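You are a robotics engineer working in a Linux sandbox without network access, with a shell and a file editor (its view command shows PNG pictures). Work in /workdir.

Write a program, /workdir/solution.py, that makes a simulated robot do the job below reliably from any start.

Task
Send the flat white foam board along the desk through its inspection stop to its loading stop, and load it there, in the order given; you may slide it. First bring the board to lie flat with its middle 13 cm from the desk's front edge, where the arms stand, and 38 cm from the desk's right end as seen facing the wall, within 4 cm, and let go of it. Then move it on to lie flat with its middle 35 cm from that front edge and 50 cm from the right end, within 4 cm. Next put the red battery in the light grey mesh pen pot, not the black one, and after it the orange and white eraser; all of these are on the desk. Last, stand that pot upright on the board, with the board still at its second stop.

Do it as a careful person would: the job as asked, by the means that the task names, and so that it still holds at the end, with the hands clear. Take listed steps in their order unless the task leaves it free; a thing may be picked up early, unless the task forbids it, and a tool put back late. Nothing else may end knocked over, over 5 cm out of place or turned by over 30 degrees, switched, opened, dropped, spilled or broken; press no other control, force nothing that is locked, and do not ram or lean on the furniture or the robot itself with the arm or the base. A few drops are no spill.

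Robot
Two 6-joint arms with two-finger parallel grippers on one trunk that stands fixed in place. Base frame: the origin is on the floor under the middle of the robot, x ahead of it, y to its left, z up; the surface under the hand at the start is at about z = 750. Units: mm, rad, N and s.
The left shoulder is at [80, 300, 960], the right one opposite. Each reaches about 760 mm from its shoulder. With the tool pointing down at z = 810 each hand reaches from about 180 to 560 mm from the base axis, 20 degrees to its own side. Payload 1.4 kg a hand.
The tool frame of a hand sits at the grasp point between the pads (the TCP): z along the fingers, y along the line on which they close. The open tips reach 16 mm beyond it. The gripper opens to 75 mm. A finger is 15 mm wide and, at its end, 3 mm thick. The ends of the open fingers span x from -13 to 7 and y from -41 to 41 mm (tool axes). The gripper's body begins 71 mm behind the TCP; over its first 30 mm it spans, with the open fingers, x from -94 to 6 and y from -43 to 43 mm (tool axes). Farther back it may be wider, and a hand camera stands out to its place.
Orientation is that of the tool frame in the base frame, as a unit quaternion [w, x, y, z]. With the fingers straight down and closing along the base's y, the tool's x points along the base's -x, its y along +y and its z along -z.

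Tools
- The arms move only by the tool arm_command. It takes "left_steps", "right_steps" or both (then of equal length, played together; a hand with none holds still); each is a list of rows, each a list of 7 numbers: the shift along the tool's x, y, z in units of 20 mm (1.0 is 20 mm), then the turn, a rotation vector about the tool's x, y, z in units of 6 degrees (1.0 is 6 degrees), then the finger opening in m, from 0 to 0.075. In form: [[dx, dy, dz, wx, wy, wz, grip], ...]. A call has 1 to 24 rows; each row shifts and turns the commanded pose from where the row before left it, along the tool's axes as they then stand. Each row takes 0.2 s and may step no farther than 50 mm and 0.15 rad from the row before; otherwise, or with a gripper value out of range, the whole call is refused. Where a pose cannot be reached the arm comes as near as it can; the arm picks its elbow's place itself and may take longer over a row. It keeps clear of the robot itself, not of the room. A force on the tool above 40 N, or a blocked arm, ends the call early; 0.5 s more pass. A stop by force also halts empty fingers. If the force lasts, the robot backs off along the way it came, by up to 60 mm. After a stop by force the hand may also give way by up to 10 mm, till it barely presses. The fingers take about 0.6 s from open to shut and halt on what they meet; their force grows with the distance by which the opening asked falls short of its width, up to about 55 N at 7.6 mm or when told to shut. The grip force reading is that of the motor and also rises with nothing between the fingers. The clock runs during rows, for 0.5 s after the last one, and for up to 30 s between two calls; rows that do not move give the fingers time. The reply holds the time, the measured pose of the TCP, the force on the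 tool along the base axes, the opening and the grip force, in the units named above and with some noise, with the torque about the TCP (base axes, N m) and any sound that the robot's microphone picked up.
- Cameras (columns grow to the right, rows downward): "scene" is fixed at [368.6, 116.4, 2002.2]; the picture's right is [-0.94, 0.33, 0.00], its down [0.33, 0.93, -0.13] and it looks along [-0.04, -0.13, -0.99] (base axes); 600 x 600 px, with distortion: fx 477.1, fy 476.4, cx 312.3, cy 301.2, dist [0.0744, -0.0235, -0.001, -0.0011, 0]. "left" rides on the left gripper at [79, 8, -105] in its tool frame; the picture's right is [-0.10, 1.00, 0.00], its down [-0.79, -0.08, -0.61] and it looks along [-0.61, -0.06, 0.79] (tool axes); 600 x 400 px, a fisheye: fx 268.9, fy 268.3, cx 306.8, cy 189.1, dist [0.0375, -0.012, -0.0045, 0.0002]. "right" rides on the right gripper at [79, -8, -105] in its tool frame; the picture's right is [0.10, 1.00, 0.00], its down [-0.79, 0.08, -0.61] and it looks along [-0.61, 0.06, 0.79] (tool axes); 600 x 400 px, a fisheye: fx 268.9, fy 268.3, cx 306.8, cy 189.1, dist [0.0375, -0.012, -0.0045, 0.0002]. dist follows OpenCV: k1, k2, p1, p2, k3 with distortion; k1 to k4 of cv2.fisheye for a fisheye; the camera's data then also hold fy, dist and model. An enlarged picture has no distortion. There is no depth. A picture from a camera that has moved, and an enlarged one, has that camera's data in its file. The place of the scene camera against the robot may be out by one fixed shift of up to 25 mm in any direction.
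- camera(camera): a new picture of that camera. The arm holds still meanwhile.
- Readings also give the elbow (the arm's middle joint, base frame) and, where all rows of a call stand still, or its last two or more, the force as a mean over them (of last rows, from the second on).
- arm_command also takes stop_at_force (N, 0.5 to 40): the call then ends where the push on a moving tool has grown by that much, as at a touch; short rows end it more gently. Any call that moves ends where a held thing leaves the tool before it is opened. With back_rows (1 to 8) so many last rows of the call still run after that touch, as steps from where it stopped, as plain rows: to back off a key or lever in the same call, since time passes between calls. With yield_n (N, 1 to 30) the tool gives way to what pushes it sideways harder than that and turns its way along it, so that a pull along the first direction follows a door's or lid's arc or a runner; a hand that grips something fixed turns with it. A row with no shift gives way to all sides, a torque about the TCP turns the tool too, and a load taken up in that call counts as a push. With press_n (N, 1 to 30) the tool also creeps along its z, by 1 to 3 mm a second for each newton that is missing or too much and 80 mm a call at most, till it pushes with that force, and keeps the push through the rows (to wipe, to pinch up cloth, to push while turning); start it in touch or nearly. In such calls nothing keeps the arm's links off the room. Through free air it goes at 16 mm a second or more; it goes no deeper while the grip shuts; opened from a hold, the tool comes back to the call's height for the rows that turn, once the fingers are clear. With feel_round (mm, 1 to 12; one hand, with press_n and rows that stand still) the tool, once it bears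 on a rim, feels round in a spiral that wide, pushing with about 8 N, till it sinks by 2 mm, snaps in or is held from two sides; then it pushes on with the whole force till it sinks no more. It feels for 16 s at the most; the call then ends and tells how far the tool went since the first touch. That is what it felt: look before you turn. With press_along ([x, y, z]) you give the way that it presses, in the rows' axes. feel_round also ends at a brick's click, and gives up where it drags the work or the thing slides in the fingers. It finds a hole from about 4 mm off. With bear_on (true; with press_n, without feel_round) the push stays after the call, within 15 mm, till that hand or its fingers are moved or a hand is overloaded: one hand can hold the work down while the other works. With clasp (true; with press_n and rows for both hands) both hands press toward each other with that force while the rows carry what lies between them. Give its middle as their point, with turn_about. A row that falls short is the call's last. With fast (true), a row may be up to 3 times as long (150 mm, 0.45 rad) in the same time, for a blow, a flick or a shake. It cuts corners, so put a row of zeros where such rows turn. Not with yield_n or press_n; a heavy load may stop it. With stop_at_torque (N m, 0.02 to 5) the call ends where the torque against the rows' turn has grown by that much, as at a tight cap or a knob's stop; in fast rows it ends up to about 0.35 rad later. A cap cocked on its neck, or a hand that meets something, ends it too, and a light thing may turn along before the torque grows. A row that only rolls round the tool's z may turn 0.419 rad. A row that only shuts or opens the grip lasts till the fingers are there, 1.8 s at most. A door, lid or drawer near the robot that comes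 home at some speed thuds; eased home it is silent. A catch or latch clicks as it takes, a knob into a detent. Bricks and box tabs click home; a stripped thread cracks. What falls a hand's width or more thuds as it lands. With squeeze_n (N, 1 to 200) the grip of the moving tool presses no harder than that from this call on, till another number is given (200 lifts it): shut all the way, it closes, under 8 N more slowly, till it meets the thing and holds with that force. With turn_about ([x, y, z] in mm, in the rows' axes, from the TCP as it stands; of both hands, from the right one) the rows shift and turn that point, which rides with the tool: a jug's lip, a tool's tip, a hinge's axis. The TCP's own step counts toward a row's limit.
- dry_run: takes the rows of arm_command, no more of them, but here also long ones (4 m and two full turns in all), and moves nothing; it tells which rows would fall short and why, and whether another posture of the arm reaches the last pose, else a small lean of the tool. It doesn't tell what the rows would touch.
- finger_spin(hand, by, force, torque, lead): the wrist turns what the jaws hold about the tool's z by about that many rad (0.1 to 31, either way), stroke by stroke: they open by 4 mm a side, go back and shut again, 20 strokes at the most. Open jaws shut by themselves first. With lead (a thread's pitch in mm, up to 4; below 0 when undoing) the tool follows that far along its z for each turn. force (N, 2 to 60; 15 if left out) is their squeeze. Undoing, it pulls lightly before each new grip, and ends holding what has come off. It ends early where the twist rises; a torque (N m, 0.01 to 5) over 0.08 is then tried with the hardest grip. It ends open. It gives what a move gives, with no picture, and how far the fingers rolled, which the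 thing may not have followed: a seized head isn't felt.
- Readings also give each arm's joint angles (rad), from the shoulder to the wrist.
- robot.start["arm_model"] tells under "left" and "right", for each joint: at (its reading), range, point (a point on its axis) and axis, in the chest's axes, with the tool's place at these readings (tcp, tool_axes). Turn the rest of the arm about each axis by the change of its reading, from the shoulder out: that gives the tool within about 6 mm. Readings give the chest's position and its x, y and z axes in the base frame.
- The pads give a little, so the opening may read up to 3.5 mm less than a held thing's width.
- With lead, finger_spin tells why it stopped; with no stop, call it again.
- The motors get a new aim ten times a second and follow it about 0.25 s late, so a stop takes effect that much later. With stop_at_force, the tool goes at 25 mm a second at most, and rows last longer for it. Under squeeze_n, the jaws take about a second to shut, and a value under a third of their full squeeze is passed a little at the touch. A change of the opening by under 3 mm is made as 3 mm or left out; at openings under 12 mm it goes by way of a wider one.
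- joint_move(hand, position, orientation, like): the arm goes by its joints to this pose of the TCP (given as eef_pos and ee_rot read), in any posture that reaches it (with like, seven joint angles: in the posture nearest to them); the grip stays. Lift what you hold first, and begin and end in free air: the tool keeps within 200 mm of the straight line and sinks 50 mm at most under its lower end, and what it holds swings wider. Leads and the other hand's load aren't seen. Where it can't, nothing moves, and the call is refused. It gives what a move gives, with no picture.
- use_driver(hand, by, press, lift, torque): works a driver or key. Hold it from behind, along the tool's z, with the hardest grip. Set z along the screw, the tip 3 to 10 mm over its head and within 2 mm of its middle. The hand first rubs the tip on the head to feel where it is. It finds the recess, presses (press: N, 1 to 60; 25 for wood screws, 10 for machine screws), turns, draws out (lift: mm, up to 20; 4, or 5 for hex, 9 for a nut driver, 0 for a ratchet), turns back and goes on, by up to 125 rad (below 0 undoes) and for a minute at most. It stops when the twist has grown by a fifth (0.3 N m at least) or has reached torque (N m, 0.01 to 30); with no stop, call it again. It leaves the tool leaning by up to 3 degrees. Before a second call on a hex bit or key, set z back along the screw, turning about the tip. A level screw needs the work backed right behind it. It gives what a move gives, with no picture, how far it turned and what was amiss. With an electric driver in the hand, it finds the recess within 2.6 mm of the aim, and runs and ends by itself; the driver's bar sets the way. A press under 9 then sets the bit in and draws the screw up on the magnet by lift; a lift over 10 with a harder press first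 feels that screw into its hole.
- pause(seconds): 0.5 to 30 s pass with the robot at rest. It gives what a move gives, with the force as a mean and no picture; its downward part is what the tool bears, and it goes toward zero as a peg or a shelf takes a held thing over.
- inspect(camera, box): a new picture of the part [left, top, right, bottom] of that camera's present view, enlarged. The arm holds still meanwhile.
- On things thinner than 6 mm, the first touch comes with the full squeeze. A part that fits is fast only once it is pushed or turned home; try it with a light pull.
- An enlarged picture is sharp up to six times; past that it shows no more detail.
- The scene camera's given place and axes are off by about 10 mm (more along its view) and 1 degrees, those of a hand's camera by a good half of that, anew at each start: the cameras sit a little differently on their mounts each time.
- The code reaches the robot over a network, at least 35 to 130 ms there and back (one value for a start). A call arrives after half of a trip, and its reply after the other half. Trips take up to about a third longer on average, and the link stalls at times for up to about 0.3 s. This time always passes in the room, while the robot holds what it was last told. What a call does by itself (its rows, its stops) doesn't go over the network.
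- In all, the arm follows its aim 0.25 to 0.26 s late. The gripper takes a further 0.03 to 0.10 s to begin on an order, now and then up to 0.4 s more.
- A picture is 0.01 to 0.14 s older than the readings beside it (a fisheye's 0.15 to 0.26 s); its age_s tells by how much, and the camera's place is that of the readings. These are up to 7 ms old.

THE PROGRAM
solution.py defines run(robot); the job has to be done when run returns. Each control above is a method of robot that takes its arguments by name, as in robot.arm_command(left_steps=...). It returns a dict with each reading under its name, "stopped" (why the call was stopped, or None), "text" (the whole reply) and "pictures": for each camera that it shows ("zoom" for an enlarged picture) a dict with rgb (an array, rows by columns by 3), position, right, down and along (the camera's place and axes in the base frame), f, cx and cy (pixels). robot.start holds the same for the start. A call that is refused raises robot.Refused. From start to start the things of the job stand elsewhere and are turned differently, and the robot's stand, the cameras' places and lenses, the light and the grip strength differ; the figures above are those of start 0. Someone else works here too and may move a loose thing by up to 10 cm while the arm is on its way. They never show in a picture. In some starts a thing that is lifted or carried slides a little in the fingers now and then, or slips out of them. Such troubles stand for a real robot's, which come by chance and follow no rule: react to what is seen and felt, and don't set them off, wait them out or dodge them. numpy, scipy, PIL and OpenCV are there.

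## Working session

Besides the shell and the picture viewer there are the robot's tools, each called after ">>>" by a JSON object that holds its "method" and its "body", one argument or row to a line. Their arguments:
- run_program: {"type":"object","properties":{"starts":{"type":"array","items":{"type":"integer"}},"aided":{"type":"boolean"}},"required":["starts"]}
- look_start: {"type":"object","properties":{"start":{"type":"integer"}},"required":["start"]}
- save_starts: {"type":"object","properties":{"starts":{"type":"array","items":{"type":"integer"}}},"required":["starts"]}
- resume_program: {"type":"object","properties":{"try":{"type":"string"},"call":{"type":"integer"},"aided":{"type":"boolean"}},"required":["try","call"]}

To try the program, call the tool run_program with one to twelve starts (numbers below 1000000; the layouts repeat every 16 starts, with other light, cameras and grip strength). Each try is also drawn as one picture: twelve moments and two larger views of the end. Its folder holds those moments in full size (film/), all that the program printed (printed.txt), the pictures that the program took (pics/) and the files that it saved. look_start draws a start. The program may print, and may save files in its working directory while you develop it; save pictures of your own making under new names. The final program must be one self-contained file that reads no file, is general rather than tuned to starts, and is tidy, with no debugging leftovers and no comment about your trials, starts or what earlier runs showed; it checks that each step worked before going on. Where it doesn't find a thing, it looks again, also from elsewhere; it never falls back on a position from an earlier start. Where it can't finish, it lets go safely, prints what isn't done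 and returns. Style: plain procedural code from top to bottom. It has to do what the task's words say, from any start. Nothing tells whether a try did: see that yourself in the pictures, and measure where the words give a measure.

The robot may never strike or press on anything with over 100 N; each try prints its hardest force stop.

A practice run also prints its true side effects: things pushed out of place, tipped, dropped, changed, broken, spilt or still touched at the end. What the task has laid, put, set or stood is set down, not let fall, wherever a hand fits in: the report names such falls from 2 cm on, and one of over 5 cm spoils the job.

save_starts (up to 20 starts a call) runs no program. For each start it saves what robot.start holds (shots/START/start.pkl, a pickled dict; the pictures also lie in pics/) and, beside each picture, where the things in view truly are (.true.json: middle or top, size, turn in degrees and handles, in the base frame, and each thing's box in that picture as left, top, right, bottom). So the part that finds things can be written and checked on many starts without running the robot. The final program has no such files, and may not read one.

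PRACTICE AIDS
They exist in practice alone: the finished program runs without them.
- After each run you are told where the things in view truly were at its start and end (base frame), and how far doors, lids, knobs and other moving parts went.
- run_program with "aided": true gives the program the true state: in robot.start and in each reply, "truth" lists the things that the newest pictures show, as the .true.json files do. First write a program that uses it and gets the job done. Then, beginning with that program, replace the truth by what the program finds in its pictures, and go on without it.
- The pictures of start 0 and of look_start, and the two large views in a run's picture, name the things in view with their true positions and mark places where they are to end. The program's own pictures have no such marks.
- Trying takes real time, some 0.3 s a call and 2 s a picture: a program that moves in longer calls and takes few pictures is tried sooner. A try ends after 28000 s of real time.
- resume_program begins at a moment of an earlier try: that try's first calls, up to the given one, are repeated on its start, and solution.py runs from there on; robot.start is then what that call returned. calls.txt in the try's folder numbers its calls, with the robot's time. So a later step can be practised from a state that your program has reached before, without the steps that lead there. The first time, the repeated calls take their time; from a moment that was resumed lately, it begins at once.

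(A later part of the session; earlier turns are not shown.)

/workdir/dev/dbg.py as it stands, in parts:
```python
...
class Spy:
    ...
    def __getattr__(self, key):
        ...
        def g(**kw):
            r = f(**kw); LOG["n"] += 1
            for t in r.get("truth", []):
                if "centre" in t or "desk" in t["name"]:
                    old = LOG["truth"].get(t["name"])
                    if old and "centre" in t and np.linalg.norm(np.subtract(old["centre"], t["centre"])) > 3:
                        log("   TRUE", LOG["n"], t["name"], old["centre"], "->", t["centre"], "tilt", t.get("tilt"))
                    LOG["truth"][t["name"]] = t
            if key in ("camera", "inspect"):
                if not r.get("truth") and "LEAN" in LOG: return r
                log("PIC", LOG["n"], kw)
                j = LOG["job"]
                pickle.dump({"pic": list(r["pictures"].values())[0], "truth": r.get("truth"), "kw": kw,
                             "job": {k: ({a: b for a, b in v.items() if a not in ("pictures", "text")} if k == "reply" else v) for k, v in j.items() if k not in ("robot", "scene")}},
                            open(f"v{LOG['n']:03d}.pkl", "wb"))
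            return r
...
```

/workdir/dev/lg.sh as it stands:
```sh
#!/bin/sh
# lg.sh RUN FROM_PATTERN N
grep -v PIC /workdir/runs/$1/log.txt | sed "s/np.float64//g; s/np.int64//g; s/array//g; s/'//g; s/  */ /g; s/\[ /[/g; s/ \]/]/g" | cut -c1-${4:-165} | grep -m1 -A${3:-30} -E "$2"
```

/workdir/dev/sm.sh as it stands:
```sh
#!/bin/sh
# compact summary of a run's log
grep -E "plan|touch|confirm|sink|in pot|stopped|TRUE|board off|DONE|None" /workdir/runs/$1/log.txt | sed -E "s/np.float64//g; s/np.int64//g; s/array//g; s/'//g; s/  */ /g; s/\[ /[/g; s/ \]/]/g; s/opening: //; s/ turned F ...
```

```bash
cd /workdir; dev/sm.sh 014_start14; ls runs/014_start14 | head -50 | tr '\n' ' '; cat runs/014_start14/printed.txt
```

```text
 25.8 DONE find the desk|board off inspection stop 228.06|plan board {right,(0),([383. ,-481.1,794.8,-29.3,10. ,0.])|confirm board [1.9 -2.3 0.]|TRUE 17 board [371,-469,764] -> [426,-453,764]|confirm board [61.5 11.7 0.]|plan board {right,(0),([444.5,-469.6,794.8,-23.8,10. ,0.])|confirm board [-6.3 5.2 0.]|confirm board [3. -2.6 0.]|board touch 0.60|TRUE 33 board [426,-453,762] -> [426,-294,761]|TRUE 34 board [426,-294,761] -> [423,-270,761]|TRUE 35 board [423,-270,761] -> [405,-262,764]|board off inspection stop 15.46|DONE bring the board|board off loading stop 261.26|plan board {right,(0),([415.3,-275.3,794.7,14.9,32. ,0.])|confirm board [-1.7 2.3 0.]|confirm board [4.6 0.3 0.]|board touch 2.05|TRUE 51 board [406,-261,762] -> [578,-173,762]|TRUE 51 peg leg [885,152,758] -> [928,94,758] tilt None|TRUE 51 clothes peg [885,155,752] -> [925,95,752]|TRUE 52 board [578,-173,762] -> [641,-137,762]|TRUE 52 peg leg [928,94,758] -> [885,152,758] tilt None|TRUE 52 clothes peg [925,95,752] -> [885,155,752]|TRUE 53 board [641,-137,762] -> [638,-137,764]|TRUE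 53 peg leg [885,152,758] -> [928,94,758] tilt None|TRUE 53 clothes peg [885,155,752] -> [925,95,752]|TRUE 53 peg leg [928,94,758] -> [885,152,758] tilt None|TRUE 53 clothes peg [925,95,752] -> [885,155,752]|board off loading stop 14.31|DONE bring the board|plan battery {left,(44.5),([520.6,187.8,765.6,314.3,45. ,0.])|TRUE 59 peg leg [885,152,758] -> [887,247,758] tilt None|TRUE 59 clothes peg [885,155,752] -> [885,250,752]|TRUE 59 peg leg [887,247,758] -> [911,167,758] tilt None|TRUE 59 clothes peg [885,250,752] -> [910,170,752]|TRUE 60 peg leg [911,167,758] -> [885,152,758] tilt None|TRUE 60 clothes peg [910,170,752] -> [885,155,752]|TRUE 60 peg leg [885,152,758] -> [887,247,758] tilt None|TRUE 60 clothes peg [885,155,752] -> [885,250,752]|TRUE 60 peg leg [887,247,758] -> [911,167,758] tilt None|TRUE 60 clothes peg [885,250,752] -> [910,170,752]|TRUE 60 peg leg [911,167,758] -> [928,94,758] tilt None|TRUE 61 peg leg [928,94,758] -> [885,152,758] tilt None|TRUE 61 clothes peg [910,170,752] -> [885,155,752]|TRUE 61 peg leg [885,152,758] -> [887,247,758] tilt None|TRUE 61 clothes peg [885,155,752] -> [885,250,752]|TRUE 61 peg leg [887,247,758] -> [911,167,758] tilt None|TRUE 61 clothes peg [885,250,752] -> [910,170,752]|TRUE 61 peg leg [911,167,758] -> [928,94,758] tilt None|TRUE 62 peg leg [928,94,758] -> [885,152,758] tilt None|TRUE 62 clothes peg [910,170,752] -> [885,155,752]|TRUE 62 peg leg [885,152,758] -> [887,247,758] tilt None|TRUE 62 clothes peg [885,155,752] -> [885,250,752]|TRUE 62 peg leg [887,247,758] -> [911,167,758] tilt None|TRUE 62 clothes peg [885,250,752] -> [910,170,752]|TRUE 62 peg leg [911,167,758] -> [928,94,758] tilt None|confirm battery [11.4 -8.3 0.]|TRUE 63 peg leg [928,94,758] -> [885,152,758] tilt None|TRUE 63 clothes peg [910,170,752] -> [885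,155,752]|TRUE 63 peg leg [885,152,758] -> [887,247,758] tilt None|TRUE 63 clothes peg [885,155,752] -> [885,250,752]|TRUE 63 peg leg [887,247,758] -> [911,167,758] tilt None|TRUE 63 clothes peg [885,250,752] -> [910,170,752]|TRUE 63 peg leg [911,167,758] -> [928,94,758] tilt None|TRUE 64 peg leg [928,94,758] -> [885,152,758] tilt None|TRUE 64 clothes peg [910,170,752] -> [885,155,752]|TRUE 64 peg leg [885,152,758] -> [887,247,758] tilt None|TRUE 64 clothes peg [885,155,752] -> [885,250,752]|TRUE 64 peg leg [887,247,758] -> [911,167,758] tilt None|TRUE 64 clothes peg [885,250,752] -> [910,170,752]|TRUE 64 peg leg [911,167,758] -> [928,94,758] tilt None|TRUE 65 peg leg [928,94,758] -> [885,152,758] tilt None|TRUE 65 clothes peg [910,170,752] -> [885,155,752]|TRUE 65 peg leg [885,152,758] -> [887,247,758] tilt None|TRUE 65 clothes peg [885,155,752] -> [885,250,752]|TRUE 65 peg leg [887,247,758] -> [911,167,758] tilt None|TRUE 65 clothes peg [885,250,752] -> [910,170,752]|TRUE 65 peg leg [911,167,758] -> [928,94,758] tilt None|confirm battery [8.4 -14.1 0.] turned True|plan battery {left,(32.5),([527. ,170.7,767.5,349.3,45. ,-9.])|TRUE 66 peg leg [928,94,758] -> [885,152,758] tilt None|TRUE 66 clothes peg [910,170,752] -> [885,155,752]|TRUE 66 peg leg [885,152,758] -> [887,247,758] tilt None|TRUE 66 clothes peg [885,155,752] -> [885,250,752]|TRUE 66 peg leg [887,247,758] -> [911,167,758] tilt None|TRUE 66 clothes peg [885,250,752] -> [910,170,752]|TRUE 66 peg leg [911,167,758] -> [928,94,758] tilt None|TRUE 66 clothes peg [910,170,752] -> [925,95,752]|TRUE 67 peg leg [928,94,758] -> [885,152,758] tilt None|TRUE 67 clothes peg [925,95,752] -> [885,155,752]|TRUE 67 peg leg [885,152,758] -> [887,247,758] tilt None|TRUE 67 clothes peg [885,155,752] -> [885,250,752]|TRUE 67 peg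 leg [887,247,758] -> [911,167,758] tilt None|TRUE 67 clothes peg [885,250,752] -> [910,170,752]|TRUE 67 peg leg [911,167,758] -> [928,94,758] tilt None|TRUE 68 peg leg [928,94,758] -> [885,152,758] tilt None|TRUE 68 clothes peg [910,170,752] -> [885,155,752]|TRUE 68 peg leg [885,152,758] -> [887,247,758] tilt None|TRUE 68 clothes peg [885,155,752] -> [885,250,752]|TRUE 68 peg leg [887,247,758] -> [911,167,758] tilt None|TRUE 68 clothes peg [885,250,752] -> [910,170,752]|TRUE 68 peg leg [911,167,758] -> [928,94,758] tilt None|TRUE 68 clothes peg [910,170,752] -> [925,95,752]|TRUE 69 peg leg [928,94,758] -> [885,152,758] tilt None|TRUE 69 clothes peg [925,95,752] -> [885,155,752]|TRUE 69 peg leg [885,152,758] -> [887,247,758] tilt None|TRUE 69 clothes peg [885,155,752] -> [885,250,752]|TRUE 69 peg leg [887,247,758] -> [911,167,758] tilt None|TRUE 69 clothes peg [885,250,752] -> [910,170,752]|TRUE 69 peg leg [911,167,758] -> [928,94,758] tilt None|TRUE 69 clothes peg [910,170,752] -> [925,95,752]|TRUE 70 peg leg [928,94,758] -> [885,152,758] tilt None|TRUE 70 clothes peg [925,95,752] -> [885,155,752]|TRUE 70 peg leg [885,152,758] -> [887,247,758] tilt None|TRUE 70 clothes peg [885,155,752] -> [885,250,752]|TRUE 70 peg leg [887,247,758] -> [911,167,758] tilt None|TRUE 70 clothes peg [885,250,752] -> [910,170,752]|TRUE 70 peg leg [911,167,758] -> [928,94,758] tilt None|TRUE 70 clothes peg [910,170,752] -> [925,95,752]|confirm battery [-6. 23.1 0.] turned True|plan battery {left,(32.5),([521. ,193.8,765.6,338.9,45. ,0.])|TRUE 71 peg leg [928,94,758] -> [885,152,758] tilt None|TRUE 71 clothes peg [925,95,752] -> [885,155,752]|TRUE 71 peg leg [885,152,758] -> [887,247,758] tilt None|TRUE 71 clothes peg [885,155,752] -> [885,250,752]|TRUE 71 peg leg [887,247,758] -> [911,167,758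] tilt None|TRUE 71 clothes peg [885,250,752] -> [910,170,752]|TRUE 72 peg leg [911,167,758] -> [885,152,758] tilt None|TRUE 72 clothes peg [910,170,752] -> [885,155,752]|TRUE 72 peg leg [885,152,758] -> [887,247,758] tilt None|TRUE 72 clothes peg [885,155,752] -> [885,250,752]|TRUE 72 peg leg [887,247,758] -> [911,167,758] tilt None|TRUE 72 clothes peg [885,250,752] -> [910,170,752]|TRUE 72 peg leg [911,167,758] -> [928,94,758] tilt None|TRUE 73 peg leg [928,94,758] -> [885,152,758] tilt None|TRUE 73 clothes peg [910,170,752] -> [885,155,752]|TRUE 73 peg leg [885,152,758] -> [887,247,758] tilt None|TRUE 73 clothes peg [885,155,752] -> [885,250,752]|TRUE 73 peg leg [887,247,758] -> [911,167,758] tilt None|TRUE 73 clothes peg [885,250,752] -> [910,170,752]|TRUE 73 peg leg [911,167,758] -> [928,94,758] tilt None|TRUE 74 peg leg [928,94,758] -> [885,152,758] tilt None|TRUE 74 clothes peg [910,170,752] -> [885,155,752]|TRUE 74 peg leg [885,152,758] -> [887,247,758] tilt None|TRUE 74 clothes peg [885,155,752] -> [885,250,752]|TRUE 74 peg leg [887,247,758] -> [911,167,758] tilt None|TRUE 74 clothes peg [885,250,752] -> [910,170,752]|TRUE 74 peg leg [911,167,758] -> [928,94,758] tilt None|confirm battery [0.4 -1.5 0.]|TRUE 75 peg leg [928,94,758] -> [885,152,758] tilt None|TRUE 75 clothes peg [910,170,752] -> [885,155,752]|TRUE 75 peg leg [885,152,758] -> [887,247,758] tilt None|TRUE 75 clothes peg [885,155,752] -> [885,250,752]|TRUE 75 peg leg [887,247,758] -> [911,167,758] tilt None|TRUE 75 clothes peg [885,250,752] -> [910,170,752]|TRUE 75 peg leg [911,167,758] -> [928,94,758] tilt None|TRUE 76 peg leg [928,94,758] -> [885,152,758] tilt None|TRUE 76 clothes peg [910,170,752] -> [885,155,752]|TRUE 76 peg leg [885,152,758] -> [887,247,758] tilt None|TRUE 76 clothes peg [885,155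,752] -> [885,250,752]|TRUE 76 peg leg [887,247,758] -> [911,167,758] tilt None|TRUE 76 clothes peg [885,250,752] -> [910,170,752]|TRUE 76 peg leg [911,167,758] -> [928,94,758] tilt None|TRUE 77 peg leg [928,94,758] -> [885,152,758] tilt None|TRUE 77 clothes peg [910,170,752] -> [885,155,752]|TRUE 77 peg leg [885,152,758] -> [887,247,758] tilt None|TRUE 77 clothes peg [885,155,752] -> [885,250,752]|TRUE 77 peg leg [887,247,758] -> [911,167,758] tilt None|TRUE 77 clothes peg [885,250,752] -> [910,170,752]|TRUE 77 peg leg [911,167,758] -> [928,94,758] tilt None|confirm battery [17.6 -11.1 0.]|plan battery {left,(32.5),([539.3,184.1,767.5,338.7,45. ,-9.])|TRUE 78 peg leg [928,94,758] -> [885,152,758] tilt None|TRUE 78 clothes peg [910,170,752] -> [885,155,752]|TRUE 78 peg leg [885,152,758] -> [887,247,758] tilt None|TRUE 78 clothes peg [885,155,752] -> [885,250,752]|TRUE 78 peg leg [887,247,758] -> [911,167,758] tilt None|TRUE 78 clothes peg [885,250,752] -> [910,170,752]|TRUE 78 peg leg [911,167,758] -> [928,94,758] tilt None|TRUE 78 clothes peg [910,170,752] -> [925,95,752]|TRUE 79 peg leg [928,94,758] -> [885,152,758] tilt None|TRUE 79 clothes peg [925,95,752] -> [885,155,752]|TRUE 79 peg leg [885,152,758] -> [887,247,758] tilt None|TRUE 79 clothes peg [885,155,752] -> [885,250,752]|TRUE 79 peg leg [887,247,758] -> [911,167,758] tilt None|TRUE 79 clothes peg [885,250,752] -> [910,170,752]|TRUE 79 peg leg [911,167,758] -> [928,94,758] tilt None|TRUE 79 clothes peg [910,170,752] -> [925,95,752]|TRUE 80 peg leg [928,94,758] -> [885,152,758] tilt None|TRUE 80 clothes peg [925,95,752] -> [885,155,752]|TRUE 80 peg leg [885,152,758] -> [887,247,758] tilt None|TRUE 80 clothes peg [885,155,752] -> [885,250,752]|TRUE 80 peg leg [887,247,758] -> [911,167,758] tilt None|TRUE 80 clothes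 peg [885,250,752] -> [910,170,752]|TRUE 80 peg leg [911,167,758] -> [928,94,758] tilt None|TRUE 80 clothes peg [910,170,752] -> [925,95,752]|confirm battery [-19.5 10.6 0.]|TRUE 81 peg leg [928,94,758] -> [885,152,758] tilt None|TRUE 81 clothes peg [925,95,752] -> [885,155,752]|TRUE 81 peg leg [885,152,758] -> [887,247,758] tilt None|TRUE 81 clothes peg [885,155,752] -> [885,250,752]|TRUE 81 peg leg [887,247,758] -> [911,167,758] tilt None|TRUE 81 clothes peg [885,250,752] -> [910,170,752]|TRUE 81 peg leg [911,167,758] -> [928,94,758] tilt None|TRUE 82 peg leg [928,94,758] -> [885,152,758] tilt None|TRUE 82 clothes peg [910,170,752] -> [885,155,752]|TRUE 82 peg leg [885,152,758] -> [887,247,758] tilt None|TRUE 82 clothes peg [885,155,752] -> [885,250,752]|TRUE 82 peg leg [887,247,758] -> [911,167,758] tilt None|TRUE 82 clothes peg [885,250,752] -> [910,170,752]|TRUE 82 peg leg [911,167,758] -> [928,94,758] tilt None|confirm battery [17.5 -9.9 0.]|plan battery {left,(32.5),([556.1,172.6,767.5,351. ,45. ,-9.])|TRUE 83 peg leg [928,94,758] -> [885,152,758] tilt None|TRUE 83 clothes peg [910,170,752] -> [885,155,752]|TRUE 83 peg leg [885,152,758] -> [887,247,758] tilt None|TRUE 83 clothes peg [885,155,752] -> [885,250,752]|TRUE 83 peg leg [887,247,758] -> [911,167,758] tilt None|TRUE 83 clothes peg [885,250,752] -> [910,170,752]|TRUE 83 peg leg [911,167,758] -> [928,94,758] tilt None|TRUE 84 peg leg [928,94,758] -> [885,152,758] tilt None|TRUE 84 clothes peg [910,170,752] -> [885,155,752]|TRUE 84 peg leg [885,152,758] -> [887,247,758] tilt None|TRUE 84 clothes peg [885,155,752] -> [885,250,752]|TRUE 84 peg leg [887,247,758] -> [911,167,758] tilt None|TRUE 84 clothes peg [885,250,752] -> [910,170,752]|TRUE 84 peg leg [911,167,758] -> [928,94,758] tilt None|TRUE 84 clothes peg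 [910,170,752] -> [925,95,752]|TRUE 85 peg leg [928,94,758] -> [885,152,758] tilt None|TRUE 85 clothes peg [925,95,752] -> [885,155,752]|TRUE 85 peg leg [885,152,758] -> [887,247,758] tilt None|TRUE 85 clothes peg [885,155,752] -> [885,250,752]|TRUE 85 peg leg [887,247,758] -> [911,167,758] tilt None|TRUE 85 clothes peg [885,250,752] -> [910,170,752]|TRUE 85 peg leg [911,167,758] -> [928,94,758] tilt None|TRUE 85 clothes peg [910,170,752] -> [925,95,752]|TRUE 86 peg leg [928,94,758] -> [885,152,758] tilt None|TRUE 86 clothes peg [925,95,752] -> [885,155,752]|TRUE 86 peg leg [885,152,758] -> [887,247,758] tilt None|TRUE 86 clothes peg [885,155,752] -> [885,250,752]|TRUE 86 peg leg [887,247,758] -> [911,167,758] tilt None|TRUE 86 clothes peg [885,250,752] -> [910,170,752]|TRUE 86 peg leg [911,167,758] -> [928,94,758] tilt None|TRUE 86 clothes peg [910,170,752] -> [925,95,752]|confirm battery [-17.5 10.3 0.]|TRUE 87 peg leg [928,94,758] -> [885,152,758] tilt None|TRUE 87 clothes peg [925,95,752] -> [885,155,752]|TRUE 87 peg leg [885,152,758] -> [887,247,758] tilt None|TRUE 87 clothes peg [885,155,752] -> [885,250,752]|TRUE 87 peg leg [887,247,758] -> [911,167,758] tilt None|TRUE 87 clothes peg [885,250,752] -> [910,170,752]|TRUE 87 peg leg [911,167,758] -> [928,94,758] tilt None|TRUE 88 peg leg [928,94,758] -> [885,152,758] tilt None|TRUE 88 clothes peg [910,170,752] -> [885,155,752]|TRUE 88 peg leg [885,152,758] -> [887,247,758] tilt None|TRUE 88 clothes peg [885,155,752] -> [885,250,752]|TRUE 88 peg leg [887,247,758] -> [911,167,758] tilt None|TRUE 88 clothes peg [885,250,752] -> [910,170,752]|TRUE 88 peg leg [911,167,758] -> [928,94,758] tilt None|confirm battery [26.2 -7.8 0.]|plan battery None|in pot battery [0,0]|plan battery {left,(44.5),([520.8,187.7,765.6,314.5,45.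 ,0.])|TRUE 94 peg leg [928,94,758] -> [887,247,758] tilt None|TRUE 94 peg leg [887,247,758] -> [885,152,758] tilt None|TRUE 95 peg leg [885,152,758] -> [887,247,758] tilt None|TRUE 95 clothes peg [910,170,752] -> [885,155,752]|TRUE 95 clothes peg [885,155,752] -> [885,250,752]|TRUE 96 peg leg [887,247,758] -> [885,152,758] tilt None|TRUE 96 clothes peg [885,250,752] -> [885,155,752]|TRUE 96 peg leg [885,152,758] -> [887,247,758] tilt None|TRUE 96 clothes peg [885,155,752] -> [885,250,752]|TRUE 96 peg leg [887,247,758] -> [911,167,758] tilt None|TRUE 96 clothes peg [885,250,752] -> [910,170,752]|TRUE 97 peg leg [911,167,758] -> [885,152,758] tilt None|TRUE 97 clothes peg [910,170,752] -> [885,155,752]|TRUE 97 peg leg [885,152,758] -> [887,247,758] tilt None|TRUE 97 clothes peg [885,155,752] -> [885,250,752]|TRUE 97 peg leg [887,247,758] -> [911,167,758] tilt None|TRUE 97 clothes peg [885,250,752] -> [910,170,752]|TRUE 98 peg leg [911,167,758] -> [885,152,758] tilt None|TRUE 98 clothes peg [910,170,752] -> [885,155,752]|TRUE 98 peg leg [885,152,758] -> [887,247,758] tilt None|TRUE 98 clothes peg [885,155,752] -> [885,250,752]|TRUE 98 peg leg [887,247,758] -> [911,167,758] tilt None|TRUE 98 clothes peg [885,250,752] -> [910,170,752]|confirm battery [40.4 -19. 0.]|plan battery {left,(32.5),([559.8,167. ,767< truncated 30981 characters >928,94,758] -> [885,152,758] tilt None|TRUE 190 clothes peg [910,170,752] -> [885,155,752]|TRUE 190 peg leg [885,152,758] -> [887,247,758] tilt None|TRUE 190 clothes peg [885,155,752] -> [885,250,752]|TRUE 190 peg leg [887,247,758] -> [911,167,758] tilt None|TRUE 190 clothes peg [885,250,752] -> [910,170,752]|TRUE 190 peg leg [911,167,758] -> [928,94,758] tilt None|TRUE 191 water bowl [708,240,814] -> [687,242,834] tilt 46|TRUE 191 peg leg [928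,94,758] -> [885,152,758] tilt None|TRUE 191 clothes peg [910,170,752] -> [885,155,752]|TRUE 191 peg leg [885,152,758] -> [887,247,758] tilt None|TRUE 191 clothes peg [885,155,752] -> [885,250,752]|TRUE 191 peg leg [887,247,758] -> [911,167,758] tilt None|TRUE 191 clothes peg [885,250,752] -> [910,170,752]|mv 191 l 1 [479. 203.8 766.7 -7.7 0.8 -1.] stopped in row 1 (left hand): the force on the tool passed its limit at 40 |TRUE 192 aa battery [495,191,757] -> [492,180,757] tilt 125|in pot battery [0,0]|plan battery {left,(44.5),([513.6,175.2,765.6,317.1,45. ,0.])|TRUE 196 peg leg [911,167,758] -> [885,152,758] tilt None|TRUE 196 clothes peg [910,170,752] -> [885,155,752]|TRUE 196 peg leg [885,152,758] -> [887,247,758] tilt None|TRUE 196 clothes peg [885,155,752] -> [885,250,752]|TRUE 196 peg leg [887,247,758] -> [911,167,758] tilt None|TRUE 196 clothes peg [885,250,752] -> [910,170,752]|TRUE 196 peg leg [911,167,758] -> [928,94,758] tilt None|TRUE 197 peg leg [928,94,758] -> [885,152,758] tilt None|TRUE 197 clothes peg [910,170,752] -> [885,155,752]|TRUE 197 peg leg [885,152,758] -> [887,247,758] tilt None|TRUE 197 clothes peg [885,155,752] -> [885,250,752]|TRUE 197 peg leg [887,247,758] -> [911,167,758] tilt None|TRUE 197 clothes peg [885,250,752] -> [910,170,752]|TRUE 197 peg leg [911,167,758] -> [928,94,758] tilt None|TRUE 198 peg leg [928,94,758] -> [885,152,758] tilt None|TRUE 198 clothes peg [910,170,752] -> [885,155,752]|TRUE 198 peg leg [885,152,758] -> [887,247,758] tilt None|TRUE 198 clothes peg [885,155,752] -> [885,250,752]|TRUE 198 peg leg [887,247,758] -> [911,167,758] tilt None|TRUE 198 clothes peg [885,250,752] -> [910,170,752]|TRUE 198 peg leg [911,167,758] -> [928,94,758] tilt None|TRUE 198 clothes peg [910,170,752] -> [925,95,752]|TRUE 199 peg leg [928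,94,758] -> [885,152,758] tilt None|TRUE 199 clothes peg [925,95,752] -> [885,155,752]|TRUE 199 peg leg [885,152,758] -> [887,247,758] tilt None|TRUE 199 clothes peg [885,155,752] -> [885,250,752]|TRUE 199 peg leg [887,247,758] -> [911,167,758] tilt None|TRUE 199 clothes peg [885,250,752] -> [910,170,752]|TRUE 199 peg leg [911,167,758] -> [928,94,758] tilt None|TRUE 199 clothes peg [910,170,752] -> [925,95,752]|TRUE 200 peg leg [928,94,758] -> [885,152,758] tilt None|TRUE 200 clothes peg [925,95,752] -> [885,155,752]|TRUE 200 peg leg [885,152,758] -> [887,247,758] tilt None|TRUE 200 clothes peg [885,155,752] -> [885,250,752]|TRUE 200 peg leg [887,247,758] -> [911,167,758] tilt None|TRUE 200 clothes peg [885,250,752] -> [910,170,752]|TRUE 200 peg leg [911,167,758] -> [928,94,758] tilt None|TRUE 200 clothes peg [910,170,752] -> [925,95,752]|confirm battery [-17. 8.4 0.]|TRUE 201 peg leg [928,94,758] -> [885,152,758] tilt None|TRUE 201 clothes peg [925,95,752] -> [885,155,752]|TRUE 201 peg leg [885,152,758] -> [887,247,758] tilt None|TRUE 201 clothes peg [885,155,752] -> [885,250,752]|TRUE 201 peg leg [887,247,758] -> [911,167,758] tilt None|TRUE 201 clothes peg [885,250,752] -> [910,170,752]|TRUE 201 peg leg [911,167,758] -> [928,94,758] tilt None|TRUE 202 peg leg [928,94,758] -> [885,152,758] tilt None|TRUE 202 clothes peg [910,170,752] -> [885,155,752]|TRUE 202 peg leg [885,152,758] -> [887,247,758] tilt None|TRUE 202 clothes peg [885,155,752] -> [885,250,752]|TRUE 202 peg leg [887,247,758] -> [911,167,758] tilt None|TRUE 202 clothes peg [885,250,752] -> [910,170,752]|TRUE 202 peg leg [911,167,758] -> [928,94,758] tilt None|confirm battery [24.9 -14.9 0.]|plan battery {left,(32.5),([537.1,158.4,767.5,343. ,45. ,-9.])|TRUE 203 peg leg [928,94,758] -> [885,152,758] tilt None|TRUE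 203 clothes peg [910,170,752] -> [885,155,752]|TRUE 203 peg leg [885,152,758] -> [887,247,758] tilt None|TRUE 203 clothes peg [885,155,752] -> [885,250,752]|TRUE 203 peg leg [887,247,758] -> [911,167,758] tilt None|TRUE 203 clothes peg [885,250,752] -> [910,170,752]|TRUE 203 peg leg [911,167,758] -> [928,94,758] tilt None|TRUE 203 clothes peg [910,170,752] -> [925,95,752]|TRUE 204 peg leg [928,94,758] -> [885,152,758] tilt None|TRUE 204 clothes peg [925,95,752] -> [885,155,752]|TRUE 204 peg leg [885,152,758] -> [887,247,758] tilt None|TRUE 204 clothes peg [885,155,752] -> [885,250,752]|TRUE 204 peg leg [887,247,758] -> [911,167,758] tilt None|TRUE 204 clothes peg [885,250,752] -> [910,170,752]|TRUE 204 peg leg [911,167,758] -> [928,94,758] tilt None|TRUE 204 clothes peg [910,170,752] -> [925,95,752]|TRUE 205 peg leg [928,94,758] -> [885,152,758] tilt None|TRUE 205 clothes peg [925,95,752] -> [885,155,752]|TRUE 205 peg leg [885,152,758] -> [887,247,758] tilt None|TRUE 205 clothes peg [885,155,752] -> [885,250,752]|TRUE 205 peg leg [887,247,758] -> [911,167,758] tilt None|TRUE 205 clothes peg [885,250,752] -> [910,170,752]|TRUE 205 peg leg [911,167,758] -> [928,94,758] tilt None|TRUE 205 clothes peg [910,170,752] -> [925,95,752]|TRUE 206 peg leg [928,94,758] -> [885,152,758] tilt None|TRUE 206 clothes peg [925,95,752] -> [885,155,752]|TRUE 206 peg leg [885,152,758] -> [887,247,758] tilt None|TRUE 206 clothes peg [885,155,752] -> [885,250,752]|TRUE 206 peg leg [887,247,758] -> [911,167,758] tilt None|TRUE 206 clothes peg [885,250,752] -> [910,170,752]|TRUE 206 peg leg [911,167,758] -> [928,94,758] tilt None|TRUE 206 clothes peg [910,170,752] -> [925,95,752]|confirm battery [-20.5 18.1 0.]|plan battery {left,(44.5),([516.6,176.5,768.2,343.6,45. ,-9.])|TRUE 207 peg leg [928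,94,758] -> [885,152,758] tilt None|TRUE 207 clothes peg [925,95,752] -> [885,155,752]|TRUE 207 peg leg [885,152,758] -> [887,247,758] tilt None|TRUE 207 clothes peg [885,155,752] -> [885,250,752]|TRUE 207 peg leg [887,247,758] -> [911,167,758] tilt None|TRUE 207 clothes peg [885,250,752] -> [910,170,752]|TRUE 208 peg leg [911,167,758] -> [885,152,758] tilt None|TRUE 208 clothes peg [910,170,752] -> [885,155,752]|TRUE 208 peg leg [885,152,758] -> [887,247,758] tilt None|TRUE 208 clothes peg [885,155,752] -> [885,250,752]|TRUE 208 peg leg [887,247,758] -> [911,167,758] tilt None|TRUE 208 clothes peg [885,250,752] -> [910,170,752]|TRUE 209 peg leg [911,167,758] -> [885,152,758] tilt None|TRUE 209 clothes peg [910,170,752] -> [885,155,752]|TRUE 209 peg leg [885,152,758] -> [887,247,758] tilt None|TRUE 209 clothes peg [885,155,752] -> [885,250,752]|TRUE 209 peg leg [887,247,758] -> [911,167,758] tilt None|TRUE 209 clothes peg [885,250,752] -> [910,170,752]|TRUE 209 peg leg [911,167,758] -> [928,94,758] tilt None|TRUE 210 peg leg [928,94,758] -> [885,152,758] tilt None|TRUE 210 clothes peg [910,170,752] -> [885,155,752]|TRUE 210 peg leg [885,152,758] -> [887,247,758] tilt None|TRUE 210 clothes peg [885,155,752] -> [885,250,752]|TRUE 210 peg leg [887,247,758] -> [911,167,758] tilt None|TRUE 210 clothes peg [885,250,752] -> [910,170,752]|TRUE 210 peg leg [911,167,758] -> [928,94,758] tilt None|TRUE 211 peg leg [928,94,758] -> [885,152,758] tilt None|TRUE 211 clothes peg [910,170,752] -> [885,155,752]|TRUE 211 peg leg [885,152,758] -> [887,247,758] tilt None|TRUE 211 clothes peg [885,155,752] -> [885,250,752]|TRUE 211 peg leg [887,247,758] -> [911,167,758] tilt None|TRUE 211 clothes peg [885,250,752] -> [910,170,752]|TRUE 211 peg leg [911,167,758] -> [928,94,758] tilt None|confirm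 battery [3.1 0.5 0.]|TRUE 212 peg leg [928,94,758] -> [885,152,758] tilt None|TRUE 212 clothes peg [910,170,752] -> [885,155,752]|TRUE 212 peg leg [885,152,758] -> [887,247,758] tilt None|TRUE 212 clothes peg [885,155,752] -> [885,250,752]|TRUE 212 peg leg [887,247,758] -> [911,167,758] tilt None|TRUE 212 clothes peg [885,250,752] -> [910,170,752]|TRUE 212 peg leg [911,167,758] -> [928,94,758] tilt None|TRUE 213 peg leg [928,94,758] -> [885,152,758] tilt None|TRUE 213 clothes peg [910,170,752] -> [885,155,752]|TRUE 213 peg leg [885,152,758] -> [887,247,758] tilt None|TRUE 213 clothes peg [885,155,752] -> [885,250,752]|TRUE 213 peg leg [887,247,758] -> [911,167,758] tilt None|TRUE 213 clothes peg [885,250,752] -> [910,170,752]|TRUE 213 peg leg [911,167,758] -> [928,94,758] tilt None|confirm battery [25.6 -11.4 0.]|plan battery {left,(32.5),([542.9,164.2,768.9,348.6,35. ,-9.])|TRUE 214 peg leg [928,94,758] -> [885,152,758] tilt None|TRUE 214 clothes peg [910,170,752] -> [885,155,752]|TRUE 214 peg leg [885,152,758] -> [887,247,758] tilt None|TRUE 214 clothes peg [885,155,752] -> [885,250,752]|TRUE 214 peg leg [887,247,758] -> [911,167,758] tilt None|TRUE 214 clothes peg [885,250,752] -> [910,170,752]|TRUE 214 peg leg [911,167,758] -> [928,94,758] tilt None|TRUE 214 clothes peg [910,170,752] -> [925,95,752]|TRUE 215 peg leg [928,94,758] -> [885,152,758] tilt None|TRUE 215 clothes peg [925,95,752] -> [885,155,752]|TRUE 215 peg leg [885,152,758] -> [887,247,758] tilt None|TRUE 215 clothes peg [885,155,752] -> [885,250,752]|TRUE 215 peg leg [887,247,758] -> [911,167,758] tilt None|TRUE 215 clothes peg [885,250,752] -> [910,170,752]|TRUE 215 peg leg [911,167,758] -> [928,94,758] tilt None|TRUE 215 clothes peg [910,170,752] -> [925,95,752]|TRUE 216 peg leg [928,94,758] -> [885,152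,758] tilt None|TRUE 216 clothes peg [925,95,752] -> [885,155,752]|TRUE 216 peg leg [885,152,758] -> [887,247,758] tilt None|TRUE 216 clothes peg [885,155,752] -> [885,250,752]|TRUE 216 peg leg [887,247,758] -> [911,167,758] tilt None|TRUE 216 clothes peg [885,250,752] -> [910,170,752]|TRUE 216 peg leg [911,167,758] -> [928,94,758] tilt None|TRUE 216 clothes peg [910,170,752] -> [925,95,752]|confirm battery [-33.7 14. 0.]|plan battery {left,(44.5),([508.7,179.5,765.6,329.8,45. ,0.])|TRUE 217 peg leg [928,94,758] -> [885,152,758] tilt None|TRUE 217 clothes peg [925,95,752] -> [885,155,752]|TRUE 217 peg leg [885,152,758] -> [887,247,758] tilt None|TRUE 217 clothes peg [885,155,752] -> [885,250,752]|TRUE 217 peg leg [887,247,758] -> [911,167,758] tilt None|TRUE 217 clothes peg [885,250,752] -> [910,170,752]|TRUE 218 peg leg [911,167,758] -> [885,152,758] tilt None|TRUE 218 clothes peg [910,170,752] -> [885,155,752]|TRUE 218 peg leg [885,152,758] -> [887,247,758] tilt None|TRUE 218 clothes peg [885,155,752] -> [885,250,752]|TRUE 218 peg leg [887,247,758] -> [911,167,758] tilt None|TRUE 218 clothes peg [885,250,752] -> [910,170,752]|TRUE 219 peg leg [911,167,758] -> [885,152,758] tilt None|TRUE 219 clothes peg [910,170,752] -> [885,155,752]|TRUE 219 peg leg [885,152,758] -> [887,247,758] tilt None|TRUE 219 clothes peg [885,155,752] -> [885,250,752]|TRUE 219 peg leg [887,247,758] -> [911,167,758] tilt None|TRUE 219 clothes peg [885,250,752] -> [910,170,752]|TRUE 219 peg leg [911,167,758] -> [928,94,758] tilt None|TRUE 220 peg leg [928,94,758] -> [885,152,758] tilt None|TRUE 220 clothes peg [910,170,752] -> [885,155,752]|TRUE 220 peg leg [885,152,758] -> [887,247,758] tilt None|TRUE 220 clothes peg [885,155,752] -> [885,250,752]|TRUE 220 peg leg [887,247,758] -> [911,167,758] tilt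 None|TRUE 220 clothes peg [885,250,752] -> [910,170,752]|TRUE 220 peg leg [911,167,758] -> [928,94,758] tilt None|TRUE 221 peg leg [928,94,758] -> [885,152,758] tilt None|TRUE 221 clothes peg [910,170,752] -> [885,155,752]|TRUE 221 peg leg [885,152,758] -> [887,247,758] tilt None|TRUE 221 clothes peg [885,155,752] -> [885,250,752]|TRUE 221 peg leg [887,247,758] -> [911,167,758] tilt None|TRUE 221 clothes peg [885,250,752] -> [910,170,752]|TRUE 221 peg leg [911,167,758] -> [928,94,758] tilt None|confirm battery [7.2 -7.1 0.]|TRUE 222 peg leg [928,94,758] -> [885,152,758] tilt None|TRUE 222 clothes peg [910,170,752] -> [885,155,752]|TRUE 222 peg leg [885,152,758] -> [887,247,758] tilt None|TRUE 222 clothes peg [885,155,752] -> [885,250,752]|TRUE 222 peg leg [887,247,758] -> [911,167,758] tilt None|TRUE 222 clothes peg [885,250,752] -> [910,170,752]|TRUE 222 peg leg [911,167,758] -> [928,94,758] tilt None|TRUE 223 peg leg [928,94,758] -> [885,152,758] tilt None|TRUE 223 clothes peg [910,170,752] -> [885,155,752]|TRUE 223 peg leg [885,152,758] -> [887,247,758] tilt None|TRUE 223 clothes peg [885,155,752] -> [885,250,752]|TRUE 223 peg leg [887,247,758] -> [911,167,758] tilt None|TRUE 223 clothes peg [885,250,752] -> [910,170,752]|TRUE 223 peg leg [911,167,758] -> [928,94,758] tilt None|confirm battery [22.7 -11.5 0.]|plan battery {left,(32.5),([531.1,167.6,767.5,343.4,45. ,-9.])|TRUE 224 peg leg [928,94,758] -> [885,152,758] tilt None|TRUE 224 clothes peg [910,170,752] -> [885,155,752]|TRUE 224 peg leg [885,152,758] -> [887,247,758] tilt None|TRUE 224 clothes peg [885,155,752] -> [885,250,752]|TRUE 224 peg leg [887,247,758] -> [911,167,758] tilt None|TRUE 224 clothes peg [885,250,752] -> [910,170,752]|TRUE 224 peg leg [911,167,758] -> [928,94,758] tilt None|TRUE 224 clothes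 peg [910,170,752] -> [925,95,752]|TRUE 225 peg leg [928,94,758] -> [885,152,758] tilt None|TRUE 225 clothes peg [925,95,752] -> [885,155,752]|TRUE 225 peg leg [885,152,758] -> [887,247,758] tilt None|TRUE 225 clothes peg [885,155,752] -> [885,250,752]|TRUE 225 peg leg [887,247,758] -> [911,167,758] tilt None|TRUE 225 clothes peg [885,250,752] -> [910,170,752]|TRUE 225 peg leg [911,167,758] -> [928,94,758] tilt None|TRUE 225 clothes peg [910,170,752] -> [925,95,752]|TRUE 226 peg leg [928,94,758] -> [885,152,758] tilt None|TRUE 226 clothes peg [925,95,752] -> [885,155,752]|TRUE 226 peg leg [885,152,758] -> [887,247,758] tilt None|TRUE 226 clothes peg [885,155,752] -> [885,250,752]|TRUE 226 peg leg [887,247,758] -> [911,167,758] tilt None|TRUE 226 clothes peg [885,250,752] -> [910,170,752]|TRUE 226 peg leg [911,167,758] -> [928,94,758] tilt None|TRUE 226 clothes peg [910,170,752] -> [925,95,752]|TRUE 227 peg leg [928,94,758] -> [885,152,758] tilt None|TRUE 227 clothes peg [925,95,752] -> [885,155,752]|TRUE 227 peg leg [885,152,758] -> [887,247,758] tilt None|TRUE 227 clothes peg [885,155,752] -> [885,250,752]|TRUE 227 peg leg [887,247,758] -> [911,167,758] tilt None|TRUE 227 clothes peg [885,250,752] -> [910,170,752]|TRUE 227 peg leg [911,167,758] -> [928,94,758] tilt None|TRUE 227 clothes peg [910,170,752] -> [925,95,752]|confirm battery [-25.3 18.3 0.]
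calls.txt film film.png log.txt pics printed.txt solution.py v003.pkl v004.pkl v007.pkl v011.pkl v013.pkl v016.pkl v021.pkl v024.pkl v026.pkl v037.pkl v038.pkl v041.pkl v044.pkl v056.pkl v057.pkl v058.pkl v062.pkl v065.pkl v070.pkl v074.pkl v077.pkl v080.pkl v082.pkl v086.pkl v088.pkl v091.pkl v092.pkl v093.pkl v098.pkl v103.pkl v105.pkl v116.pkl v117.pkl v118.pkl v122.pkl v125.pkl v127.pkl v138.pkl v139.pkl v140.pkl v143.pkl v146.pkl v149.pkl Not done: put the battery in the pot; put the eraser in the pot; stand the pot on the board
t 319.1 calls 228
```

View /workdir/runs/014_start14/film.png

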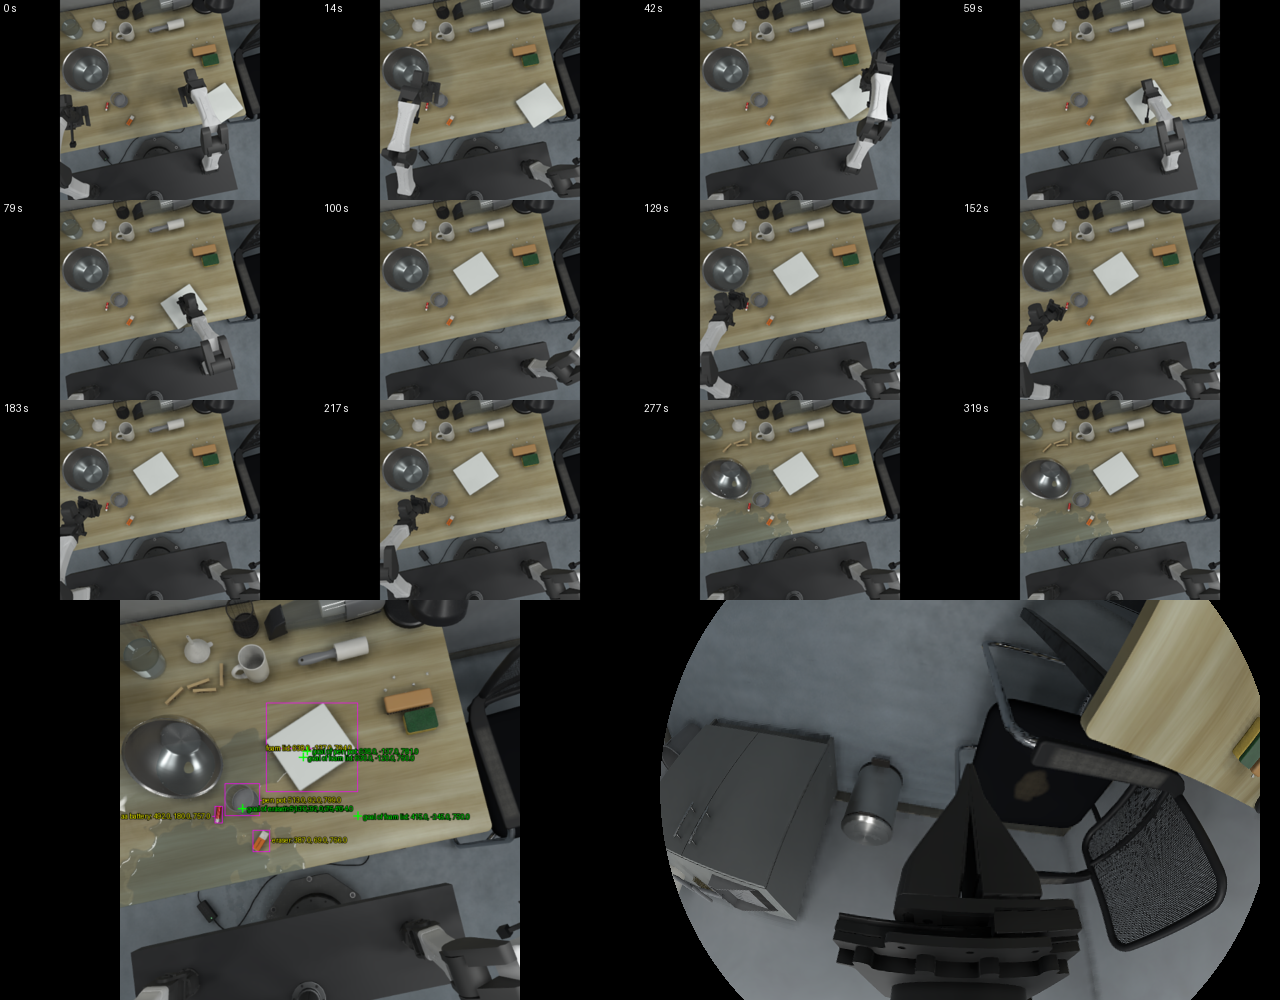

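```bash
cd /workdir; sed -i 's/if old and "centre" in t and np/if old and t["name"] in TRUE_NAMES.values() and np/' dev/dbg.py; sed -i 's/log.txt | sed/log.txt | grep -v " peg" | sed/' dev/sm.sh; sed -i 's/log.txt | sed/log.txt | grep -v " peg" | sed/' dev/lg.sh; dev/lg.sh 014_start14 "register" 8; dev/lg.sh 014_start14 "plan battery" 32 190; grep -v " peg" runs/014_start14/log.txt | grep -B14 -A3 "water bowl .* tilt 46" | cut -c1-200
```

```text
 14.7 register left bias [25.8 -5.4 -0.9] lean [-2.9 2.7 -0.2] 2.25
 14.7 register left bias [25.8 -5.4 -0.9] lean [-2.9 2.7 -0.2] 2.25
 21.8 mv 8 l 26 [159.4 601.3 954.6 71.4 10.1 1.] F [1.8 6.6 2.3] o 75.10 
 22.8 mv 9 l 26 [113.7 598.2 955.7 79.5 10. 0.7] F [0.3 5.8 2.1] o 75.10 
 25.8 mv 10 r 12 [415.6 -395. 972.5 -15.3 0.8 -0.1] F [-5.4 1.1 -2.1] o 75.10 
 25.8 mount right [3.1 -1.4 -2.2] 0.78
 25.8 find board [373.8 -463.5 750.] 105.63 score 0.65 err [-10.7 17.8] true [371.0, -469.0, 764.0] y-68.0 t0
 25.8 register right bias [17.4 -9.9 3.] lean [1.8 2. -3.9] 2.04
 25.8 register right bias [17.4 -9.9 3.] lean [1.8 2. -3.9] 2.04
 102.1 plan battery {hand: left, opening: (44.5), pose: ([520.6, 187.8, 765.6, 314.3, 45. , 0.]), room: (17.9), reach: (123.8), cost: (38.5)}
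 108.2 mv 59 l 22 [519.4 188.1 922.5 -44.9 44.7 -0.3] F [-4.7 1.8 0.2] o 44.00 
 109.7 mv 60 l 4 [525.8 188.4 846.6 -46.4 45.8 0.9] F [-1.3 -0.6 2.5] o 44.00 
 110.5 mv 61 l 1 [521.1 186.2 839.5 -46.2 45.3 0.2] F [-4.9 0.8 0.5] o 44.00 
 110.5 find battery [538. 173.4 750.] 159.46 score 0.75 err [14. -3.2] true [498.0, 192.0, 757.0] y-20.0 t0
 110.5 confirm battery offset [11.4 -8.3 0.] turned False
 111.9 mv 63 l 3 [516.2 189.3 792.4 -44.8 45. -1.4] F [-3.5 1.7 1.6] o 44.00 
 112.7 mv 64 l 1 [521.3 187.3 792.6 -45.6 45. -0.4] F [-5.5 1.6 1.5] o 44.00 
 112.7 find battery [534.9 167.6 750.] 169.27 score 0.56 err [11.1 -9.] true [498.0, 192.0, 757.0] y-20.0 t0
 112.7 confirm battery offset [8.4 -14.1 0.] turned True
 112.7 plan battery {hand: left, opening: (32.5), pose: ([527. , 170.7, 767.5, 349.3, 45. , -9.]), room: (7.5), reach: (123.1), cost: (60.9)}
 115.7 mv 66 l 10 [528.1 171. 911.6 -11. 43.7 -8.4] F [4.9 -0.4 -0.1] o 32.10 
 116.5 mv 67 l 1 [528. 170.8 921.2 -10.3 45.5 -9.1] F [4.8 -1.3 0.5] o 32.10 
 117.9 mv 68 l 4 [527.6 169.6 850.7 -10.4 46.2 -9.2] F [0.7 0.8 3.4] o 32.10 
 118.8 mv 69 l 1 [524.8 171. 839.5 -10.3 44.8 -9.5] F [-7. 1.4 1.5] o 32.10 
 118.8 find battery [529. 190.7 750.] 158.89 score 0.74 err [4.7 13.9] true [498.0, 192.0, 757.0] y-20.0 t0
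 118.8 confirm battery offset [-6. 23.1 0.] turned True
 118.8 plan battery {hand: left, opening: (32.5), pose: ([521. , 193.8, 765.6, 338.9, 45. , 0.]), room: (18.5), reach: (114.6), cost: (32.0)}
 121.2 mv 71 l 7 [524.1 191.3 918.1 -20.8 44.4 -0.8] F [-0.3 0.3 -1.1] o 32.10 
 122.7 mv 72 l 4 [519.1 193.7 846.7 -21. 45.4 -0.1] F [1.1 -0.7 2.5] o 32.10 
 123.5 mv 73 l 1 [519.2 193.8 838.6 -20.9 44.9 -0.2] F [-0.9 -0.4 1.8] o 32.10 
 123.5 find battery [529.3 189.2 750.] 161.13 score 0.76 err [5.1 12.4] true [498.0, 192.0, 757.0] y-20.0 t0
 123.5 confirm battery offset [0.4 -1.5 0.] turned False
 124.9 mv 75 l 3 [524.5 194.4 796.7 -21. 45.4 -0.1] F [0.6 -1.3 3.8] o 32.10 
 125.7 mv 76 l 1 [521.8 194.4 792.8 -21.1 45.2 0.4] F [-0.3 -0.5 1.9] o 32.10 
 125.7 find battery [546.6 179.6 750.] 158.70 score 0.54 err [22.5 3.2] true [498.0, 192.0, 757.0] y-20.0 t0
 125.7 confirm battery offset [17.6 -11.1 0.] turned False
 125.7 plan battery {hand: left, opening: (32.5), pose: ([539.3, 184.1, 767.5, 338.7, 45. , -9.]), room: (16.8), reach: (139.2), cost: (42.7)}
 127.9 mv 78 l 6 [537.7 185.2 917.6 -21. 44.8 -8.9] F [-5.9 -0.1 -0.5] o 32.10 
 129.3 mv 79 l 4 [540.9 182.8 844.3 -21.1 44.6 -9.4] F [0.5 -0.5 3.9] o 32.10 
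 129.3 find battery [527.1 190.2 750.] 160.55 score 0.67 err [2.8 13.4] true [498.0, 192.0, 757.0] y-20.0 t0
 129.3 confirm battery offset [-19.5 10.6 0.] turned False
 130.8 mv 81 l 3 [538.6 184.6 796.6 -21. 45.2 -9.2] F [1. -1.3 3.2] o 32.10 
 261.5 plan battery {'hand': 'left', 'opening': np.float64(44.5), 'pose': array([494.5, 202.5, 766.5, 352.4,   5. ,   0. ]), 'room': np.float64(16.8), 'reach': np.float64(47.3), 'cost': np.float64(19.
 264.4   mv 182 l 10 [493.7 202.1 917.7  -8.4   4.8  -0.2] F [-10.1   0.7  -2.3] o 44.30  
 265.8   mv 183 l 4 [493.2 202.2 840.1  -7.2   4.6  -0.1] F [ 4.1 -1.9  1.2] o 44.30  
 265.8 PIC 184 {'camera': 'left'}
 265.8  find battery [487.1 204.8 750. ] 162.76 score 0.80   err [-35.5  26.2] true [496.0, 193.0, 757.0] y-17.0 t13
 265.8 confirm battery offset [-10.2   2.6   0. ] turned False
 267.2   mv 185 l 3 [499.2 202.5 813.1  -7.3   6.5   0.8] F [ 3.3 -2.5  7.6] o 44.00  
 268.1   mv 186 l 1 [499.7 202.6 810.9  -7.3   7.    0.9] F [-1.  -2.4 14.5] o 44.30  
 268.9   mv 187 l 1 [499.4 202.8 809.8  -7.3   6.8   0.9] F [-9.5 -1.  16.1] o 44.30  
 269.7   mv 188 l 1 [498.5 202.5 809.8  -7.3   5.7   0.9] F [-11.3  -0.7  21.3] o 44.00  
 269.7 PIC 189 {'camera': 'left'}
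 269.7  find battery [494. 203. 750.] 162.89 score 0.70   err [-28.5  24.6] true [496.0, 193.0, 757.0] y-17.0 t13
 269.7 confirm battery offset [-3.3  0.9  0. ] turned False
 270.7   mv 190 l 1 [499.  202.3 806.   -7.4   6.1   0.9] F [-10.4  -1.8  26.5] o 44.00  
 270.7    TRUE 191 water bowl [708.0, 240.0, 814.0] -> [687.0, 242.0, 834.0] tilt 46
 271.9   mv 191 l 1 [479.  203.8 766.7  -7.7   0.8  -1. ] F [ 0.9 -0.3  2. ] o 44.30  stopped in row 1 (left hand): the force on the tool passed its limit at 40 N (the readings are from after the stop
 271.9    TRUE 192 aa battery [495.0, 191.0, 757.0] -> [492.0, 180.0, 757.0] tilt 125
 277.1   mv 192 l 23 [114.5 596.2 938.2  80.    8.8  -0.6] F [ 0.9 -0.1  0. ] o 44.30  
```

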